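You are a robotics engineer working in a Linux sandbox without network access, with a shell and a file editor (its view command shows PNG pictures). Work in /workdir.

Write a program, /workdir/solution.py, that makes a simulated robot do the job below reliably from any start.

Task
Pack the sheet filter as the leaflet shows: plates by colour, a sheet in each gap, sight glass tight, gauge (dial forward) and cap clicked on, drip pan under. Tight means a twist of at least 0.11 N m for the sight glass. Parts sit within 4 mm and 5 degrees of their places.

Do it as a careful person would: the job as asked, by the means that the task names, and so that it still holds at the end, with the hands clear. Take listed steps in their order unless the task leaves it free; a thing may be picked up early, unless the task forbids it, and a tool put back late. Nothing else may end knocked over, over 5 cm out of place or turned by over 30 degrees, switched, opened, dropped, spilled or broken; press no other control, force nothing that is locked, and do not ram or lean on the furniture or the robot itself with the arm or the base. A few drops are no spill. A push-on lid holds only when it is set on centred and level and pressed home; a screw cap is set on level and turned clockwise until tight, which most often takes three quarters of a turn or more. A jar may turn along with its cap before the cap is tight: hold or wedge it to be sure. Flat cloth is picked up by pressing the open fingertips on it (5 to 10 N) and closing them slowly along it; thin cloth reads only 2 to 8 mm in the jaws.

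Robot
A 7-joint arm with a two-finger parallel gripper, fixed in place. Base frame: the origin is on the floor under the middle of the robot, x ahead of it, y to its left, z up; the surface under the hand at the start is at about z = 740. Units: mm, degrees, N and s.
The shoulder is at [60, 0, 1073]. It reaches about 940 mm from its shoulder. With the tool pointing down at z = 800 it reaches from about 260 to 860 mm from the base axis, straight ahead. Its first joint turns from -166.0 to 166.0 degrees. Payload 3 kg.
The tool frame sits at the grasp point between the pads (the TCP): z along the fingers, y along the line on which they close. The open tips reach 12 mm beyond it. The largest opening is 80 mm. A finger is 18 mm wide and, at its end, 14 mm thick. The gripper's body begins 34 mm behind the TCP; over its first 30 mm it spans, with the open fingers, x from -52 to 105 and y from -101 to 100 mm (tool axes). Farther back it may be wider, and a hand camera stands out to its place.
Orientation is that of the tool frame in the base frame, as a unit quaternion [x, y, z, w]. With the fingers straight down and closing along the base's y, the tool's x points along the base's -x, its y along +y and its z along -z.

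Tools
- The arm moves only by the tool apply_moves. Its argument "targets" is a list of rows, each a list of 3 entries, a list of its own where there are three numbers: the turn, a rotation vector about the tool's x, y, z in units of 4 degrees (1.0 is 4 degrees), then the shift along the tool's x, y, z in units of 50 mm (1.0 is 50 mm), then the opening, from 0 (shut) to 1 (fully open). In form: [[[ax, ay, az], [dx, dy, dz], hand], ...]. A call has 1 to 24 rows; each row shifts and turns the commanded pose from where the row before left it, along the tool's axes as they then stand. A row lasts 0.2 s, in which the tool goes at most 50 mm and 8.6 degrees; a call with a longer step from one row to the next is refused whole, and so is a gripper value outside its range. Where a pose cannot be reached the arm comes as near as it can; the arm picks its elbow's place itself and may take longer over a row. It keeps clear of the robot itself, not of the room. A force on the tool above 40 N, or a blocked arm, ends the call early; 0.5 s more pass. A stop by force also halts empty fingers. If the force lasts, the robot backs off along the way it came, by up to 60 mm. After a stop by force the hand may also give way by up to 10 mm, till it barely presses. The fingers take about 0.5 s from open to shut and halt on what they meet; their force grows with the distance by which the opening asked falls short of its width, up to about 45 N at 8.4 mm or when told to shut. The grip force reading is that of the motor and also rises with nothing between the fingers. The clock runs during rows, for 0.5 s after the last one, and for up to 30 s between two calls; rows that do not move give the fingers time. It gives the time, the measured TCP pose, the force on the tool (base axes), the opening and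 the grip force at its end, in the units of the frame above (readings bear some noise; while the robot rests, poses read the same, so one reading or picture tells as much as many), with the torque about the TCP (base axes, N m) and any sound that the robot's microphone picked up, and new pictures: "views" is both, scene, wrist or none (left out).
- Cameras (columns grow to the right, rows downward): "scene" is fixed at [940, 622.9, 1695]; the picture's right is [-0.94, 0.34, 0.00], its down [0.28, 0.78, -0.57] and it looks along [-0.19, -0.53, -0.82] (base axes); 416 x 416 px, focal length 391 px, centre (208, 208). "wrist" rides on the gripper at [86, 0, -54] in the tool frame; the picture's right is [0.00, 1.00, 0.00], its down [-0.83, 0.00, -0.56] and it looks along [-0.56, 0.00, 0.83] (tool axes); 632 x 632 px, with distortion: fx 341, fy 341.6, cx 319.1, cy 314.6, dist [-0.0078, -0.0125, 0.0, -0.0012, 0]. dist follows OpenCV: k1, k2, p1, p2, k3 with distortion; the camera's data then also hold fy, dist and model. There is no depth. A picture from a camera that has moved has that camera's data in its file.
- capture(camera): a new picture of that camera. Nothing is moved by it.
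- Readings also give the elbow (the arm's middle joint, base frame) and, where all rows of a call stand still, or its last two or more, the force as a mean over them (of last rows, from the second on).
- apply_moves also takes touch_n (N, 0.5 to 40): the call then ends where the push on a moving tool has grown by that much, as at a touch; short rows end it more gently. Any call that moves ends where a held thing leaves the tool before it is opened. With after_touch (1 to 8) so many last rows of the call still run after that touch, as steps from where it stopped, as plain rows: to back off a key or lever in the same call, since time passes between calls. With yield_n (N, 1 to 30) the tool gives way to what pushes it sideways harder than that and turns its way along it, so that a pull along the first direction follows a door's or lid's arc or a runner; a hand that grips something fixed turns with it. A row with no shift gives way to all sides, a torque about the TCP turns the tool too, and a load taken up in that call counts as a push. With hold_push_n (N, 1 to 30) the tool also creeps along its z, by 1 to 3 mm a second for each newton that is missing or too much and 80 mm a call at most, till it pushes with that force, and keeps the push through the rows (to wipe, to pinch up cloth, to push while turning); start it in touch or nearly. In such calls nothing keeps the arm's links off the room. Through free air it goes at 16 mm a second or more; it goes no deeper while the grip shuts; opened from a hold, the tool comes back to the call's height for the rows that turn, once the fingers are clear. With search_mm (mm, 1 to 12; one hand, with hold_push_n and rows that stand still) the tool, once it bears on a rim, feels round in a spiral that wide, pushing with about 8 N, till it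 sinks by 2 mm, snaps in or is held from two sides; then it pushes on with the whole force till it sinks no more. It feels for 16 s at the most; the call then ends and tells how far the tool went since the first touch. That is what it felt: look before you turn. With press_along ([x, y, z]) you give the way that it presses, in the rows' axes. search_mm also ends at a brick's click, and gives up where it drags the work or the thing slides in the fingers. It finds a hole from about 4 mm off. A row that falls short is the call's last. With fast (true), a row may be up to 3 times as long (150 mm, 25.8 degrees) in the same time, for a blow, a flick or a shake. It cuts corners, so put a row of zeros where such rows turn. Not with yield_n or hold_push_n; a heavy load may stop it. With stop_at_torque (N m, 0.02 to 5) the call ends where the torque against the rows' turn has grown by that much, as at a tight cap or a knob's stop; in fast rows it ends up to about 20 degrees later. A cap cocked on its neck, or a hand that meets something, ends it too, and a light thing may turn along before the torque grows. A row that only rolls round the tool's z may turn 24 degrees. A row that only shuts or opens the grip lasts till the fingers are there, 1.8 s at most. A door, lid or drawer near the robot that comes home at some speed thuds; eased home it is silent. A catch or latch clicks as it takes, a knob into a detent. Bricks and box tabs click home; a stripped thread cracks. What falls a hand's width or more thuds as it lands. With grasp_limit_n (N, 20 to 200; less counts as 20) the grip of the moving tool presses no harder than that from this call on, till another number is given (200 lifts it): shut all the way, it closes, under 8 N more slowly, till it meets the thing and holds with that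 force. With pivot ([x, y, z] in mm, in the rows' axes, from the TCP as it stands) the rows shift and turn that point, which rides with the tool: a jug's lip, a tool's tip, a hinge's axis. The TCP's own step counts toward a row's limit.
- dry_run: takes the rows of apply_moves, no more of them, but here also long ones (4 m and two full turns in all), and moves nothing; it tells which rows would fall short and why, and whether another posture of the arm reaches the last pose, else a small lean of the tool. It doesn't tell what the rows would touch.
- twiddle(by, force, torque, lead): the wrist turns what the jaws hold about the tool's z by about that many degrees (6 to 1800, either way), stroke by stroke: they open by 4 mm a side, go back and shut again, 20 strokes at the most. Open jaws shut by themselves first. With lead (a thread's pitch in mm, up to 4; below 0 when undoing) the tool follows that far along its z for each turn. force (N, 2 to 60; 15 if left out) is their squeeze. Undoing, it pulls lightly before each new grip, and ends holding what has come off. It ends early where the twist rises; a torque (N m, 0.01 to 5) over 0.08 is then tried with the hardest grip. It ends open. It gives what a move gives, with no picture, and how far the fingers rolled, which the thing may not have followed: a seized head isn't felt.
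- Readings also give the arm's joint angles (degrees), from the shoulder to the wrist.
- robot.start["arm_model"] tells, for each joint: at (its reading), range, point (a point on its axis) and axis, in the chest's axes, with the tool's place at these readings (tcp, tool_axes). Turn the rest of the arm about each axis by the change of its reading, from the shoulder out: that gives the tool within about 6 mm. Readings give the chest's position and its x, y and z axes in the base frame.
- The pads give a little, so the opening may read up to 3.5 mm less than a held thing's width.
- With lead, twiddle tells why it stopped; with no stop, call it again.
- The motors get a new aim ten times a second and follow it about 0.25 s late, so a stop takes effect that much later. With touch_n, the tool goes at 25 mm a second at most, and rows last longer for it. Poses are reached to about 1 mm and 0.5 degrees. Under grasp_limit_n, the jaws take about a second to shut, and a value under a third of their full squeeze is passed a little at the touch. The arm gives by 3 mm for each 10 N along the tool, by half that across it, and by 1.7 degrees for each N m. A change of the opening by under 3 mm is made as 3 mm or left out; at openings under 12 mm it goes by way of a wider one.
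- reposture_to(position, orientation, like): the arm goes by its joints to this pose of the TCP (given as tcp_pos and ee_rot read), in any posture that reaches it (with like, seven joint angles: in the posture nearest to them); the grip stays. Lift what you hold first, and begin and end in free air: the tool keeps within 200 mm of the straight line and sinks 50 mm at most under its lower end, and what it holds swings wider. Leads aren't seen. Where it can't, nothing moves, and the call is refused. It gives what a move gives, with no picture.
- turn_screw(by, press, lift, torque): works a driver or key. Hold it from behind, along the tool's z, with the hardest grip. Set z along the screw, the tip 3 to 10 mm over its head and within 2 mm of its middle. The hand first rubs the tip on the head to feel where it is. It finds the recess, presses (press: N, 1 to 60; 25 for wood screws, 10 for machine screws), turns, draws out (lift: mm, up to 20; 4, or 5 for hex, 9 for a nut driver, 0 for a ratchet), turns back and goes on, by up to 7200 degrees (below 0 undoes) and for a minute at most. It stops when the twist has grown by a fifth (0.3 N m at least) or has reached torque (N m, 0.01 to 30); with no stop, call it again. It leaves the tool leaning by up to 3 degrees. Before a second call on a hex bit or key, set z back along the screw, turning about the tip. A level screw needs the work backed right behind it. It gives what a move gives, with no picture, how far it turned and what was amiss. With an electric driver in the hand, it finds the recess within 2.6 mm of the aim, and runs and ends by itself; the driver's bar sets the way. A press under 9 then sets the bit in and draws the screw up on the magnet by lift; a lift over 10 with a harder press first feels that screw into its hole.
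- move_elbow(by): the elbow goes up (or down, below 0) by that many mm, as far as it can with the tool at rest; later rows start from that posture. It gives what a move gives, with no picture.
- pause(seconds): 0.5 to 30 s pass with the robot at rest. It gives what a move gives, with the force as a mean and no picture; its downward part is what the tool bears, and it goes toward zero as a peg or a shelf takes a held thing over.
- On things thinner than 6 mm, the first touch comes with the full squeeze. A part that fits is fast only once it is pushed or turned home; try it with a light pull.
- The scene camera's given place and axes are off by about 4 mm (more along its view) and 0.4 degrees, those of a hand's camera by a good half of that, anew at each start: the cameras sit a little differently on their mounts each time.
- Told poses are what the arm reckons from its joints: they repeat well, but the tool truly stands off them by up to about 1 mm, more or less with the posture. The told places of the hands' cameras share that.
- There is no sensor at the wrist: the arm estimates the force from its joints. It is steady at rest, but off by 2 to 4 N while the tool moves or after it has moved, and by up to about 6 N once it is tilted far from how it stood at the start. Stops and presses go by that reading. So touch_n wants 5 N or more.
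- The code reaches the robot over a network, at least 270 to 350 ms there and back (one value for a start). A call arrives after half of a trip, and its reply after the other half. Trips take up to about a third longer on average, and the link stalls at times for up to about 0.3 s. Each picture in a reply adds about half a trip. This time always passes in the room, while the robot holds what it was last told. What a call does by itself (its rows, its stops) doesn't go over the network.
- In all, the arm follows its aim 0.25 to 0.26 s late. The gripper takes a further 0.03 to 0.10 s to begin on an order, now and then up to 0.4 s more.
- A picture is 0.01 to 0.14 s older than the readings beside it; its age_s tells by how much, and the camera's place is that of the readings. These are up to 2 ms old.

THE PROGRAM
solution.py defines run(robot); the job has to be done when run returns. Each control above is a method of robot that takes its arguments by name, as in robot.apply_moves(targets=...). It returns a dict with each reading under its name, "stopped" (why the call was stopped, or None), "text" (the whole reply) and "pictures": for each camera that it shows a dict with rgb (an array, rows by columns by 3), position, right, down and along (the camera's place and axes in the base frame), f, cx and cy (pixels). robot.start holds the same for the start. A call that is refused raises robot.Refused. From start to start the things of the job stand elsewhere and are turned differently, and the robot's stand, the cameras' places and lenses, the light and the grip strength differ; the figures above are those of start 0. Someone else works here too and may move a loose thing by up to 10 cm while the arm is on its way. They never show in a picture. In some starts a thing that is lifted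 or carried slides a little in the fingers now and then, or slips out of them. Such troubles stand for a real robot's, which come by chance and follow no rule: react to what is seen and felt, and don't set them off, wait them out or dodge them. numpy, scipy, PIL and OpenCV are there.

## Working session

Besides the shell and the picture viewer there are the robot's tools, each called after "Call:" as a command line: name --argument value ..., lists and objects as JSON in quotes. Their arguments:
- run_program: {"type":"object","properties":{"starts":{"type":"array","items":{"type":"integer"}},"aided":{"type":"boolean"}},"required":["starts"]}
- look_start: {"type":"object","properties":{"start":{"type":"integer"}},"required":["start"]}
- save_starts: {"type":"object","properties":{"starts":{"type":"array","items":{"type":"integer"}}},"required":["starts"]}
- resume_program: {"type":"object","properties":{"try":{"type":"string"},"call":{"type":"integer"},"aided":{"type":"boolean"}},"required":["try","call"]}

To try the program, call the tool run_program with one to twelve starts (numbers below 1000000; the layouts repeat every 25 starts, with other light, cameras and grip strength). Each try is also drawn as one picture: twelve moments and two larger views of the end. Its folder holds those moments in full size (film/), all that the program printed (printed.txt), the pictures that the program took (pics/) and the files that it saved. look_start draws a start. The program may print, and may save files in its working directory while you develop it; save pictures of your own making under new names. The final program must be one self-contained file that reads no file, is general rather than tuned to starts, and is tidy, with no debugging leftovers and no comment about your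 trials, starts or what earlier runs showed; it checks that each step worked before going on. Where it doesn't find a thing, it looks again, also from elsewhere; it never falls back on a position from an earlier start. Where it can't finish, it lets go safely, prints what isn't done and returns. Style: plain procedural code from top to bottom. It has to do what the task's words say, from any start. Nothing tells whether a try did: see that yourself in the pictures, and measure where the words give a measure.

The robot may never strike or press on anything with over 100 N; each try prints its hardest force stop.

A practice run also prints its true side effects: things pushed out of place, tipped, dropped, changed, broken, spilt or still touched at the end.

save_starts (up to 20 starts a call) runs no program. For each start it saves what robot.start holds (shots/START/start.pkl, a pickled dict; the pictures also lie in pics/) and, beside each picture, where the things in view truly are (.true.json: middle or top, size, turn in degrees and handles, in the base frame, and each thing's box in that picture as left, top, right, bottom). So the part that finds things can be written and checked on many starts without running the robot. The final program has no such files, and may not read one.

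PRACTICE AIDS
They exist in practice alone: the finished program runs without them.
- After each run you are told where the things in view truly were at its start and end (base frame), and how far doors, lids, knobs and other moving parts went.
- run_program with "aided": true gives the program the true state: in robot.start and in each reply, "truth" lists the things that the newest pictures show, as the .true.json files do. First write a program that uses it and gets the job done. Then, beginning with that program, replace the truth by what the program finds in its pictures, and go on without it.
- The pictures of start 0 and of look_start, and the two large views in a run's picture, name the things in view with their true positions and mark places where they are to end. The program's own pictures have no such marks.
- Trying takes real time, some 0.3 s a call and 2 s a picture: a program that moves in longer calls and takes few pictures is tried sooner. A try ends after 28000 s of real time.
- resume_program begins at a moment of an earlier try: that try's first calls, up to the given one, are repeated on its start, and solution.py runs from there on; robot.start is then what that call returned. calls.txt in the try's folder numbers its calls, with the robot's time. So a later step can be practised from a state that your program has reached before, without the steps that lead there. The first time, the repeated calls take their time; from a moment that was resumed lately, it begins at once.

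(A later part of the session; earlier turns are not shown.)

```bash
cd /workdir/dev; cat build.sh; wc -l src/*.py; cat src/a_geometry.py src/b_shapes.py
```

```text
#!/bin/bash
cd /workdir/dev; cat src/*.py > main.py
  132 src/a_geometry.py
  135 src/b_shapes.py
  130 src/c_arm.py
  130 src/d_motion.py
   63 src/e_pictures.py
   94 src/f_fitting.py
  156 src/g_search.py
  102 src/h_survey.py
   68 src/i_grips.py
  156 src/j_handling.py
  156 src/k_steps.py
   19 src/z_dev.py
 1341 total
"""Packs the sheet filter in the order of its leaflet.

Every thing has a model made of convex solids. A thing is found by its colours,
and its pose is then refined by fitting the model's edges to the hand camera's
pictures. The same models keep the arm clear of the things on the table.

Units are mm, degrees and N. A pose is a 4 x 4 matrix in the base frame. The
filter's own x runs from its inlet to its outlet, and its front faces -y.
"""
import cv2
import numpy as np
from scipy.spatial import ConvexHull
from scipy.spatial.transform import Rotation

X, Y, Z = np.eye(3)
TABLE = 740.0
COLOURS = ["green", "red", "blue", "grey", "white", "black", "yellow", "brass", "pale", "brown", "wood"]
PLATES = ["first red plate", "second red plate", "first blue plate", "second blue plate"]
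SHEETS = [f"sheet {number}" for number in range(1, 6)]
PLATE_SLOTS, SHEET_SLOTS = (-39, 13, -13, 39), (-52, -26, 0, 26, 52)
PAN_ENTRY, PAN_HOME, PUSH_GAP = -178.0, -20.5, 5.0


class Trouble(Exception):
    """A step that did not work."""


# ---------------------------------------------------------------- geometry

def unit(v):
    v = np.asarray(v, float)
    return v / (np.linalg.norm(v, axis=-1, keepdims=True) + 1e-12)


def turn(axis, degrees):
    return Rotation.from_rotvec(unit(axis) * degrees, degrees=True).as_matrix()


def rotation_vector(axes):
    return Rotation.from_matrix(axes).as_rotvec(degrees=True)


def pose(position=(0, 0, 0), axes=np.eye(3)):
    T = np.eye(4)
    T[:3, :3], T[:3, 3] = axes, position
    return T


def flat(x, y, z, yaw=0):
    return pose((x, y, z), turn(Z, yaw))


def inverse(T):
    return pose(-T[:3, :3].T @ T[:3, 3], T[:3, :3].T)


def carry(T, points):
    return np.asarray(points, float) @ T[:3, :3].T + T[:3, 3]


def raised(T, height):
    return pose(height * Z) @ T


def yaw_of(T):
    return np.degrees(np.arctan2(T[1, 0], T[0, 0]))


def angle_between(a, b):
    return np.degrees(np.arccos(np.clip(unit(a) @ unit(b), -1, 1)))


def apart(A, B):
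    """Distance and angle between two poses."""
    return (np.linalg.norm(A[:3, 3] - B[:3, 3]),
            np.linalg.norm(rotation_vector(A[:3, :3].T @ B[:3, :3])))


def between(A, B, share):
    swing = rotation_vector(A[:3, :3].T @ B[:3, :3])
    return pose(A[:3, 3] + share * (B[:3, 3] - A[:3, 3]),
                A[:3, :3] @ turn(swing, share * np.linalg.norm(swing)))


def box(x0, x1, y0, y1, z0, z1):
    return np.array([(x, y, z) for x in (x0, x1) for y in (y0, y1) for z in (z0, z1)], float)


def rod(radius, start, end, sides=24):
    along = unit(np.subtract(end, start))
    across = unit(np.cross(along, X if abs(along[0]) < 0.9 else Y))
    t = np.linspace(0, 2 * np.pi, sides, endpoint=False)[:, None]
    ring = radius * (np.cos(t) * across + np.sin(t) * np.cross(along, across))
    return np.vstack([ring + start, ring + end])


def post(radius, z0, z1, x=0, y=0, sides=24):
    return rod(radius, (x, y, z0), (x, y, z1), sides)


def make_shape(solids, spacing=4.0, margin=0):
    """A model from (colour, corners) of convex solids: their faces, points on their edges, and coloured spots.

    With a margin, it also has spots of bare table that far round its foot."""
    dice, faces, edges, spots = np.random.default_rng(0), [], [], []
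    for colour, corners in solids:
        hull = ConvexHull(corners)
        faces.append(np.unique(hull.equations.round(5), axis=0))
        for face, neighbours in enumerate(hull.neighbors):
            for i, other in enumerate(neighbours):
                n1, n2 = hull.equations[face, :3], hull.equations[other, :3]
                if other > face and n1 @ n2 < 0.9999:
                    a, b = corners[np.delete(hull.simplices[face], i)]
                    count = max(1, int(np.linalg.norm(b - a) / spacing))
                    for t in (np.arange(count) + 0.5) / count:
                        edges.append([a + t * (b - a), unit(b - a), n1, n2])
        triangles = corners[hull.simplices]
        area = np.linalg.norm(np.cross(*(triangles[:, 1:] - triangles[:, :1]).transpose(1, 0, 2)), axis=1)
        for face in dice.choice(len(area), int(hull.area ** 0.4) if colour else 0, p=area / area.sum()):
            spots.append((colour, dice.dirichlet((1, 1, 1)) @ triangles[face], hull.equations[face, :3]))
    at, along, n1, n2 = dice.permutation(np.array(edges)).transpose(1, 0, 2)
    for k in np.flatnonzero(at[:, 2] < 0.1)[:len(spots) if margin else 0]:
        outward = unit((n1[k] + n2[k]) * (1, 1, 0))
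        spots.append(("wood", at[k] + margin * outward, unit(outward + Z)))
    spots = [(colour, spot, normal) for colour, spot, normal in spots if spot[2] + normal[2] > 0
             and all((f[:, :3] @ (spot + 0.05 * normal) + f[:, 3]).max() > 0 for f in faces)]
    corners = np.vstack([corners for _, corners in solids])
    middle = (corners.min(0) + corners.max(0)) / 2
    return dict(solids=solids, faces=faces, at=at, along=along, n1=n1, n2=n2, corners=corners, middle=middle,
                radius=np.linalg.norm(corners - middle, axis=1).max(),
                colours=np.array([COLOURS.index(spot[0]) for spot in spots], int),
                spots=np.array([spot[1] for spot in spots]), normals=np.array([spot[2] for spot in spots]))

# ---------------------------------------------------------------- the things

def filter_solids():
    solids = []
    for s in (-1, 1):
        solids += [("green", np.vstack([box(s * 55.2, s * 79, -80, 80, 0, 141),
                                        box(s * 58.1, s * 77.4, -77.1, 77.1, 141, 144.3)])),
                   ("green", box(s * 79, s * 101.2, -57.6, 57.6, 0, 5.6)),
                   (None, box(-55, 55, s * 63.2, s * 71.8, 100, 116)),
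                   (None, box(-55, 55, s * 32, s * 38, 29, 40)),
                   (None, rod(9, (s * 79, 0, 92), (s * 128, 0, 92))),
                   (None, rod(4.5, (s * 128, 0, 92), (s * 146, 0, 92)))]
        solids += [(None, np.vstack([box(x - 8.2, x + 8.2, s * 63.2, s * 71.8, 116, 127),
                                     box(x - 6, x + 6, s * 66.3, s * 71.8, 127, 131.5)]))
                   for x in (-26, 0, 26)]
    return solids + [(None, box(-55, 55, 73.5, 77, 0, 12)),
                     (None, post(11.2, 92, 128.5, x=-114)), (None, post(6, 127.5, 128.55, x=-114)),
                     (None, post(10.2, 92, 108.6, x=114)), (None, post(6.6, 108.6, 124, x=114, y=-1.8))]


def make_grip(point, closing, lean, thickness, gap, cost=0, pointing=-Z, back=0, family=None):
    """A way to hold a thing: the tool's pose in the thing's axes, leaning about the line on which the jaws close.

    The grips of one family differ only by a turn about a round thing's axis."""
    along = turn(closing, lean) @ pointing
    return dict(pose=pose(np.subtract(point, back * along), np.c_[np.cross(closing, along), closing, along]),
                thickness=thickness, opening=thickness + gap, cost=cost, family=family, lean=abs(lean))


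def tip_depth(lean):
    """How far a leaning finger reaches below the grasp point."""
    return 12 * np.cos(np.radians(lean)) + 9 * abs(np.sin(np.radians(lean)))


def lying(middle, height, axis, degrees):
    """A rest in which a thing is turned about an axis, with its middle at a height above the table."""
    return pose(height * Z, turn(axis, degrees)) @ pose(np.negative(middle)), 360


def ways_round(step):
    return [turn(Z, degrees)[:, 0] for degrees in range(0, 360, step)]


# A model's "rests" are the ways in which it may lie, each with the range of yaws that differ. Its "play" is how
# far a fit may shift and turn it, "lift" how far it is lifted clear, and "stands" how it may be set down meanwhile.
LEVEL, LOOSE = (8, 8, 0, 0, 0, 6), (6, 6, 6, 6, 6, 12)


def plate_model(colour):
    shape = make_shape([(colour, np.vstack([box(-9.85, 9.85, -59.6, 59.6, 0, 101.2),
                                            box(-6.8, 6.8, -59.6, 59.6, 101.2, 104.3)])),
                        (colour, box(-4.1, 4.1, -76, 76, 82, 93.6)),
                        (colour, box(-3.5, 3.5, -14.6, 14.6, 104.3, 126))])
    grips = [make_grip((0, 0, 106.3 + tip_depth(lean)), way, lean, 7, gap, cost)
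             for way in (X, -X) for lean in range(-40, 41, 10) for gap, cost in ((23, 0), (7, 30))]
    return shape | dict(rests=[(pose(10 * Z), 180)], play=LEVEL, grips=grips, lift=140, stands=[], release=7)


def sheet_model():
    grips = [make_grip((0, y, 106.3 + tip_depth(lean)), way, lean, 4, gap, cost + 12 * (y * way[0] > 0))
             for y in (-28, 28) for way in (X, -X) for lean in range(-40, 41, 10) for gap, cost in ((20, 0), (9, 30))]
    return make_shape([("grey", box(-2, 2, -60, 60, 0, 120))], 1.3) | dict(
        rests=[(pose(10 * Z), 180)], play=LEVEL, grips=grips, lift=140, stands=[], release=9)


def row_model(shapes, pitch, length, height):
    """Flat things side by side in a holder, as one model."""
    places = [flat(pitch * (k - (len(shapes) - 1) / 2), 0, 10) for k in range(len(shapes))]
    solids = [(colour, carry(T, corners)) for shape, T in zip(shapes, places) for colour, corners in shape["solids"]]
    holder = make_shape([(None, box(-length / 2, length / 2, -45, 45, 0, height))], 20) | dict(holder=True)
    return make_shape(solids) | dict(rests=[(pose(), 360)], play=LEVEL, pitch=pitch,
                                     parts=[(holder, pose()), *zip(shapes, places)])


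def gauge_model():
    shape = make_shape([("black", np.vstack([rod(radius, (0, -y, 52), (0, y, 52), 32)
                                             for radius, y in ((24.9, 9.4), (23.4, 10.9))])),
                        ("white", rod(22.7, (0, -11, 52), (0, -10, 52), 32)),
                        ("brass", post(4.4, 1, 13.4)), ("brass", post(8.8, 13.4, 20.8, sides=6)),
                        ("brass", post(4.6, 20.8, 28))], 3)
    grips = [make_grip(52 * Z, way, lean, 22, 24, back=2) for way in (Y, -Y) for lean in range(-120, 121, 15)]
    grips += [make_grip(52 * Z, side * turn(Y, roll) @ X, lean, 50, 20, 10 + 0.2 * abs(roll) + back,
                        turn(Y, roll) @ -Z, back)
              for roll in (-45, -22, 0, 22, 45) for side in (-1, 1) for lean in range(-120, 121, 15)
              for back in (0, 4, 8)]
    on_face, on_rim = [[lying(52 * Z, height, axis, s * degrees) for s in (1, -1)]
                       for height, axis, degrees in ((15, X, 90), (25, Y, 70))]
    return shape | dict(rests=[(pose(12 * Z), 360), *on_face, *on_rim], play=LOOSE, grips=grips, lift=45, release=14,
                        stands=[lying(52 * Z, 11, X, -90), lying(52 * Z, 11, X, 90)])


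def glass_model():
    shape = make_shape([("grey", post(16, 0, 13)), ("grey", post(14, 13, 56.5)),
                        ("grey", post(16, 56.5, 65.3)), ("brass", post(3.8, 65.3, 78))], 3)
    grips = [make_grip(z * Z, way, lean, 32, 20, family=(z, lean)) for way in ways_round(15)
             for z, leans in ((61, range(-120, 121, 15)), (7, (-135, -120, -105, -90, -75, 75, 90, 105, 120, 135)))
             for lean in leans]
    return shape | dict(rests=[(pose(6 * Z), 1), lying(33 * Z, 21, X, 90), lying(33 * Z, 34, X, 70)], play=LOOSE,
                        grips=grips, lift=45, release=16, stands=[(pose(), 1), lying(33 * Z, 16, X, 90)])


def cap_model():
    grips = [make_grip((2 + tip_depth(lean)) * Z, way, lean, 22, 20, 0.3 * abs(lean), family=(lean,))
             for way in ways_round(15) for lean in range(-45, 46, 15)]
    return make_shape([("yellow", np.vstack([post(10.9, 0, 17), post(9.1, 17, 19)]))], 3) | dict(
        rests=[(pose(7 * Z), 1)], play=(6, 6, 4, 0, 0, 0), grips=grips, lift=45, release=14, stands=[(pose(), 1)])


def pan_model():
    rim = np.array([(-52, -50.5), (52, -50.5), (52, 84), (43, 93), (-43, 93), (-52, 84)])
    shape = make_shape([("grey", np.array([(x, y, z) for x, y in rim for z in (0, 18.3)])),
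                        ("grey", box(-12, 12, -93, -50.5, 0, 3.3)), ("black", post(8.8, 3.3, 29.3, y=-81.2))])
    grips = [make_grip((0, -81.2, 6 + tip_depth(lean)), way, lean, 18, 18)
             for way in (X, -X) for lean in (-45, -30, -20, -10, 0, 10, 20, 30, 45)]
    grips += [make_grip((x, y, 4.5 + tip_depth(lean)), way, lean, 2, 20, 12)
              for x in (-51, 51) for y in range(-35, 71, 15) for way in (X, -X) for lean in (-30, -15, -6, 0, 6, 15, 30)]
    return shape | dict(rests=[(pose(), 360)], play=LEVEL, grips=grips, lift=45, release=14, stands=[(pose(), 360)])


FILTER = make_shape(filter_solids()) | dict(rests=[(pose(), 360)], play=(20, 20, 0, 0, 0, 10))
RED, BLUE, SHEET = plate_model("red"), plate_model("blue"), sheet_model()
PLATE_ROW, SHEET_ROW = row_model([RED, RED, BLUE, BLUE], 50, 200, 26), row_model([SHEET] * 5, 38, 192, 34)
GAUGE, GLASS, CAP, PAN = gauge_model(), glass_model(), cap_model(), pan_model()
PAN_PUSHES = [make_grip((0, -99 - PUSH_GAP, 7 + tip_depth(lean)), way, lean * way[0], 0, 0, 30)
              for way in (X, -X) for lean in (0, 4, 8, 14, 22)]
BOARD = make_shape([("pale", box(-27.8, 27.8, -104.7, 104.7, 0, 8)), ("pale", post(13.8, 8, 23.6, y=-72.1)),
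                    (None, post(5.4, 22.6, 23.65, y=-72.1))], margin=8) | dict(
    rests=[(pose(), 360)], play=LEVEL, holder=True)
LEAFLET = make_shape([("grey", np.vstack([box(-210, 210, -96.5, -93, 0, 1), box(-210, 210, 55, 58, 263, 265)])),
                      (None, box(-210, 210, -94, 96.5, 0, 3))], 8, margin=15) | dict(
    rests=[(pose(), 360)], play=(20, 20, 0, 0, 0, 10))
RACK = make_shape([("brown", box(x - 14, x + 14, y - 5, y + 5, 20, 110)) for x in range(-84, 85, 42) for y in (-40, 40)]
                  + [(None, box(-112, 112, -62, 62, 0, 10)), ("pale", box(-105, 105, -20, 20, 9, 10.1))], 8) | dict(
    rests=[(pose(), 180)], play=LEVEL)
```

```bash
cd /workdir/dev; cat src/c_arm.py src/d_motion.py src/e_pictures.py
```

```text
# ---------------------------------------------------------------- the arm's model

def make_arm(start):
    """Joint axes of the arm, and spheres that cover its links, in the posture of the start."""
    told, chest = start["arm_model"], pose(start["chest position"], np.array(start["chest axes"]).T)
    point, axis = carry(chest, told["point"]), unit(np.array(told["axis"]) @ chest[:3, :3].T)
    spheres = [(2, point[2] - d * axis[2], 65) for d in (20, 100, 180)]
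    spheres += [(3, point[3] + s * axis[3], 58) for s in (-45, 45)]
    spheres += [(4, point[4] - d * axis[4] + s * axis[5], r)
                for d, s, r in ((340, 0, 60), (275, 0, 60), (205, 12, 59), (145, 48, 51), (95, 72, 45), (45, 84, 45),
                                (0, 85, 48), (0, 40, 50), (0, -10, 50))]
    link, centre, radius = map(np.array, zip(*spheres))
    return dict(at=np.array(told["at"]), limits=np.array(told["range"]), point=point, axis=axis,
                cross=np.cross(axis[:, None], -np.eye(3)), link=link, centre=centre, radius=radius,
                tool=chest @ pose(told["tcp"], Rotation.from_matrix(np.array(told["tool_axes"]).T).as_matrix()))


def hand_spheres(opening):
    """Rows of x, y, z and radius that cover the hand, in the tool frame."""
    rows = [(0, y, -53, 20) for y in np.linspace(-83, 83, 11)]
    rows += [(0, y, -80, 31) for y in np.linspace(-70, 70, 5)]
    rows += [(0, 0, z, 47) for z in (-135, -165, -195, -225)] + [(0, -68, -128, 28), (0, 88, -108, 14)]
    rows += [(-45, y, z, 8) for y in (-10, 10) for z in (-48, -60, -72)]
    rows += [(92, y, -62, 17) for y in (-4, 4)] + [(65, 0, -74, 10), (45, 0, -82, 10)]
    for side in (-1, 1):
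        rows += [(x, side * (opening / 2 + y), z, 2) for x in (-7, 7) for y in (2, 7, 12) for z in (10, 2, -7)]
        rows += [(x, side * (opening / 2 + y), z, 6) for x in (-5, 5) for y, z in ((15, -16), (20, -27))]
    return np.array(rows, float)


def link_poses(arm, joints):
    """How each link has moved since the start, for postures of shape (n, 7)."""
    angle = np.radians(joints - arm["at"])[..., None, None]
    axes = np.eye(3) + np.sin(angle) * arm["cross"] + (1 - np.cos(angle)) * (arm["cross"] @ arm["cross"])
    links = np.zeros(joints.shape + (4, 4))
    links[..., :3, :3], links[..., 3, 3] = axes, 1
    links[..., :3, 3] = arm["point"] - (axes @ arm["point"][..., None])[..., 0]
    for i in range(1, 7):
        links[:, i] = links[:, i - 1] @ links[:, i]
    return links


def tool_poses(arm, joints):
    return link_poses(arm, joints)[:, 6] @ arm["tool"]


def plain_postures(arm, targets):
    """Rough elbow-up postures for tool poses, from which to begin solving."""
    wrist = targets[:, :3, 3] - 200 * targets[:, :3, 2] - arm["point"][0]
    bearing = np.degrees(np.arctan2(wrist[:, 1], wrist[:, 0]))
    x, z = targets[:, :3, 0], targets[:, :3, 2]
    level = x - (z - Z) * (x[:, 2:] / (z[:, 2:] - 1.001))
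    roll = bearing + 180 - np.degrees(np.arctan2(level[:, 1], level[:, 0]))
    middle = arm["limits"][6].mean()
    joints = np.tile([0.0, 15, 0, 100, 0, 65, 0], (len(targets), 1))
    joints[:, 0], joints[:, 6] = bearing, (roll - middle + 180) % 360 - 180 + middle
    return joints


def solve_joints(arm, targets, joints, rounds):
    """Postures for tool poses, with the elbow kept upright, and whether each pose is reached."""
    low, high = arm["limits"].T + [[7], [-7]]
    low[3] = 40
    for k in range(rounds + 1):
        links = link_poses(arm, joints)
        tool = links[:, 6] @ arm["tool"]
        shift = targets[:, :3, 3] - tool[:, :3, 3]
        twist = np.cross(tool[:, :3, :3], targets[:, :3, :3], axis=1).sum(2) / 2
        if k == rounds:
            aligned = np.abs(tool - targets)[:, :3, :3].max((1, 2)) < 0.01
            return joints, aligned & (np.linalg.norm(shift, axis=1) < 1)
        axis = (links[..., :3, :3] @ arm["axis"][..., None])[..., 0]
        point = (links[..., :3, :3] @ arm["point"][..., None])[..., 0] + links[..., :3, 3]
        rates = np.concatenate([np.cross(axis, tool[:, None, :3, 3] - point) / 300, axis], 2)
        pull = np.zeros_like(joints)
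        pull[:, 2] = -np.radians(joints[:, 2]) * (0.5 if k < rounds - 8 else 0)
        missing = np.hstack([shift / 300, twist])[..., None] - rates.mT @ pull[..., None]
        step = pull + (rates @ np.linalg.solve(rates.mT @ rates + 3e-4 * np.eye(6), missing))[..., 0]
        step *= np.minimum(1, 0.4 / (np.abs(step).max(1, keepdims=True) + 1e-9))
        joints = np.clip(joints + np.degrees(step), low, high)


def distance_to(things, points):
    """For each point, a lower bound of its distance from the things (exact enough up to 120 mm)."""
    nearest = np.full(len(points), 120.0)
    for shape, T in things:
        local = carry(inverse(T), points)
        near = np.flatnonzero(np.linalg.norm(local - shape["middle"], axis=1) < shape["radius"] + 120)
        local = local[near]
        for (_, corners), faces in zip(shape["solids"], shape["faces"]):
            outside = np.maximum(np.maximum(corners.min(0) - local, local - corners.max(0)), 0)
            rough = np.linalg.norm(outside, axis=1)
            close = np.flatnonzero(rough < nearest[near])
            exact = (local[close] @ faces[:, :3].T + faces[:, 3]).max(1)
            nearest[near[close]] = np.minimum(nearest[near[close]],
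                                              np.where(rough[close] > 0, np.maximum(rough[close], exact), exact))
    return nearest


def clearance(job, joints, opening, skip=(), load=None):
    """Room round the arm in each posture. Fingers need less of it than the hand, and the hand less than the links."""
    arm, hand = job["arm"], hand_spheres(opening)
    hand[:, 3] += np.where(hand[:, 3] > 6, 2, 0)
    if load is not None:
        hand = np.vstack([hand, np.c_[load, np.zeros(len(load))]])
    links = link_poses(arm, joints)
    tool, own = links[:, 6] @ arm["tool"], links[:, arm["link"]]
    centres = np.concatenate([(own[..., :3, :3] @ arm["centre"][..., None])[..., 0] + own[..., :3, 3],
                              hand[:, :3] @ tool[:, :3, :3].mT + tool[:, None, :3, 3]], 1)
    things = [thing for name, thing in job["things"].items() if name not in skip]
    room = np.minimum(distance_to(things, centres.reshape(-1, 3)).reshape(centres.shape[:2]),
                      centres[..., 2] - job["floor"])
    return (room - np.r_[arm["radius"] + 8, hand[:, 3]]).min(1)


def rate_paths(job, paths, opening, skip=(), need=1.0, load=None):
    """The cost of following each list of tool poses up to each of its poses; infinite where it can't be done."""
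    arm, paths = job["arm"], np.asarray(paths)
    cost, alive, joints = np.full(paths.shape[:2], np.inf), np.arange(len(paths)), plain_postures(arm, paths[:, 0])
    for k in range(paths.shape[1]):
        joints, reached = solve_joints(arm, paths[alive, k], joints, 14 if k else 30)
        alive, joints = alive[reached], joints[reached]
        room = clearance(job, joints, opening, skip, load) - need
        alive, joints, room = alive[room > 0], joints[room > 0], room[room > 0]
        to_limit = np.minimum(joints - arm["limits"][:, 0], arm["limits"][:, 1] - joints).min(1)
        strain = (np.maximum(0, 25 - to_limit) * 2 + np.maximum(0, 60 - joints[:, 3]) * 1.5
                  + np.maximum(0, 20 - np.abs(joints[:, 5])) * 2 + np.abs(joints[:, 4]) * 0.1)
        cost[alive, k] = strain + 40 / (1 + room / 3)
    return np.maximum.accumulate(cost, 1)

# ---------------------------------------------------------------- moving

def tool_pose(job):
    return pose(job["reply"]["tcp_pos"], Rotation.from_quat(job["reply"]["ee_rot"]).as_matrix())


def width(job):
    return job["reply"]["grip_width"]


def send(job, rows, **options):
    job["reply"] = job["robot"].apply_moves(targets=rows, **options)
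    if job["reply"]["stopped"]:
        job["aim"] = tool_pose(job)
    return job["reply"]["stopped"]


def rest_rows(job, count):
    return [[[0, 0, 0], [0, 0, 0], job["hand"]]] * count


def line_rows(job, start, goal, step, swing=8.0):
    """Rows along the straight line between two tool poses."""
    distance, angle = apart(start, goal)
    count = int(max(distance / step, angle / swing)) + 1
    stops = [between(start, goal, k / count) for k in range(count + 1)]
    moves = [inverse(a) @ b for a, b in zip(stops, stops[1:])]
    return [[(rotation_vector(m[:3, :3]) / 4).tolist(), (m[:3, 3] / 50).tolist(), job["hand"]] for m in moves]


def slide(job, goal, step=30.0, **options):
    """Moves the tool along a straight line. Gives the reason if it was stopped."""
    rows, job["aim"] = line_rows(job, job["aim"], goal, step), goal
    for k in range(0, len(rows), 24):
        stopped = send(job, rows[k:k + 24], **options)
        if stopped:
            return stopped
    return None


def set_opening(job, opening, **options):
    job["hand"] = float(np.clip(opening / 80, 0, 1))
    send(job, rest_rows(job, 2), **options)


def has_hold(job, thickness):
    return max(0.8, thickness - 4.5) < width(job) < thickness + 3


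def feel_to(job, goal, force=8):
    """Moves straight to a pose unless something is in the way. Gives the distance that is left.

    The force reading drifts, so a touch counts only if it comes again at the same place."""
    start, last = job["aim"], np.inf
    for _ in range(8):
        if not slide(job, goal, 10, touch_n=force):
            return 0.0
        left = apart(tool_pose(job), goal)[0]
        if left < 2.5 or abs(left - last) < 2 or job["held"] and not has_hold(job, job["held"]["thickness"]):
            break
        last = left
        slide(job, between(goal, start, min(1, (left + 4) / apart(start, goal)[0])))
    return left


def carried_points(job):
    """Points on the held thing, in the tool frame."""
    if not job["held"]:
        return None
    shape = job["held"]["shape"]
    return carry(job["held"]["pose"], np.vstack([shape["corners"][::1 + len(shape["corners"]) // 40], shape["at"][:50]]))


def spare_room(job, route):
    """By how much the tightest place of a route is wider than wanted; less is wanted near the route's ends."""
    joints = np.vstack([np.linspace(a, b, int(np.abs(b - a).max() / 2) + 3) for a, b in zip(route, route[1:])])
    room = clearance(job, joints, width(job), load=carried_points(job))
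    gone = np.r_[0, np.linalg.norm(np.diff(tool_poses(job["arm"], joints)[:, :3, 3], axis=0), axis=1).cumsum()]
    wanted = np.minimum(22, np.minimum(room[0] + 0.2 * gone, room[-1] + 0.2 * (gone[-1] - gone)))
    return (room - wanted).min()


def plan_route(job, goal):
    """Postures by way of which the arm gets to a posture: straight, swung up from the shoulder, or by a detour."""
    start, up, dice = np.array(job["reply"]["joint angles"]), -np.eye(7)[1], np.random.default_rng(0)
    routes = [[start, goal]]
    for lift in (5, 10, 17, 26, 38):
        routes += [[start, (start + goal) / 2 + lift * up, goal], [start, goal + lift * up, goal],
                   [start, start + lift * up, goal], [start, start + lift * up, goal + lift * up, goal]]
    for lift in np.linspace(2, 25, 120):
        first, second = lift * up + dice.normal(size=(2, 7)) * (7, 3, 0, 10, 0, 8, 0)
        routes.append([start, start + first, goal + second, goal])
    low, high = job["arm"]["limits"].T
    best, most = None, -np.inf
    for route in routes:
        spare = spare_room(job, route) if ((low < route) & (route < high)).all() else -np.inf
        if spare > most:
            best, most = route[1:], spare
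        if spare > -3:
            break
    if most < -12:
        raise Trouble("there is no free way for the arm")
    return best


def swing_to(job, joints, goal=None, splits=3):
    """One move by the joints; made in halves if the robot refuses it whole."""
    goal = tool_poses(job["arm"], joints[None])[0] if goal is None else goal
    try:
        job["reply"] = job["robot"].reposture_to(position=goal[:3, 3].tolist(), like=joints.tolist(),
                                                 orientation=Rotation.from_matrix(goal[:3, :3]).as_quat().tolist())
    except job["robot"].Refused as refusal:
        if splits == 0:
            raise Trouble(f"the arm can't get there ({refusal})")
        swing_to(job, (joints + job["reply"]["joint angles"]) / 2, splits=splits - 1)
        return swing_to(job, joints, goal, splits - 1)
    job["aim"] = tool_pose(job) if job["reply"]["stopped"] else goal
    if job["reply"]["stopped"]:
        raise Trouble(f"the arm was stopped on its way ({job['reply']['stopped']})")


def travel(job, goal):
    """Brings the tool to a pose, clear of all that is known to be on the table."""
    joints, reached = solve_joints(job["arm"], goal[None], plain_postures(job["arm"], goal[None]), 30)
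    if not reached[0]:
        raise Trouble("a pose is out of reach")
    route = plan_route(job, joints[0])
    for stop in route:
        swing_to(job, stop, goal if stop is route[-1] else None)

# ---------------------------------------------------------------- pictures

def make_view(picture, correction=np.eye(4)):
    axes = np.array([picture["right"], picture["down"], picture["along"]], float).T
    told = pose(picture["position"], Rotation.from_matrix(axes).as_matrix())
    image = cv2.GaussianBlur(picture["rgb"].astype(np.float32), (0, 0), 0.7)
    image *= 190 / np.percentile(image.max(2), 85)
    return dict(told=told, eye=told @ correction, image=image, size=len(image), blind=[],
                focal=np.array([picture["f"], picture.get("fy", picture["f"])]),
                centre=np.array([picture["cx"], picture["cy"]]) - 0.5, distortion=picture.get("dist", [0] * 5))


def finger_shape(opening):
    solids = [box(-22, 22, -104, 104, -110, -32)]
    for s in (-1, 1):
        inner = s * opening / 2
        solids += [box(-10.5, 10.5, inner - s, inner + s * 15.5, -11, 13.5),
                   np.vstack([box(-10.5, 10.5, inner + s * 5, inner + s * 17, -9, -8),
                              box(-13, 13, inner + s * 12, inner + s * 28, -26, -25)]),
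                   box(-13, 13, inner + s * 6, inner + s * 28, -40, -23)]
    return make_shape([(None, corners) for corners in solids], 100)


def take_picture(job):
    reply = job["robot"].capture(camera="wrist")
    view = make_view(reply["pictures"]["wrist"], job["correction"])
    view["tool"] = view["told"] @ inverse(job["mount"])
    view["blind"] = [(finger_shape(width(job)), view["tool"])]
    return view


def project(view, points):
    points, eye = np.asarray(points), view["eye"]
    x, y, depth = eye[:3, :3].T @ (points.reshape(-1, 3) - eye[:3, 3]).T
    x, y = np.clip(np.array([x, y]) / np.maximum(depth, 1), -1.6, 1.6)
    k1, k2, p1, p2, k3 = view["distortion"]
    r = x * x + y * y
    scale = 1 + r * (k1 + r * (k2 + r * k3)) + 2 * (p1 * y + p2 * x)
    pixels = np.array([x * scale + p2 * r, y * scale + p1 * r]).T * view["focal"] + view["centre"]
    return pixels.reshape(points.shape[:-1] + (2,))


def look_at(job, target, distances, bearing=0, pitch=65):
    """Takes a picture of a point from the best pose near the wanted distance, bearing and pitch.

    The bearing is that of the camera's gaze, counted from the direction in which the arm reaches."""
    target = np.asarray(target, float)
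    outward = np.degrees(np.arctan2(*(target - job["arm"]["point"][0])[1::-1]))
    poses, penalty = [], []
    for rank, distance in enumerate(distances):
        for aside in (0, -20, 20, -45, 45, -75, 75):
            for steeper in (0, -12, 12, -24, -36):
                gaze = turn(Z, outward + bearing + aside) @ turn(Y, pitch + steeper)
                axes = gaze @ np.array([Y, Z, X]).T @ turn(X, -9)
                poses.append([pose(target - distance * gaze[:, 0], axes) @ inverse(job["mount"])])
                penalty.append(12 * rank + 0.4 * abs(aside) + 0.7 * abs(steeper))
    cost = rate_paths(job, poses, width(job), need=20)[:, 0] + penalty
    if np.isinf(cost.min()):
        raise Trouble("there is no pose to look from")
    travel(job, poses[cost.argmin()][0])
    return take_picture(job)
```

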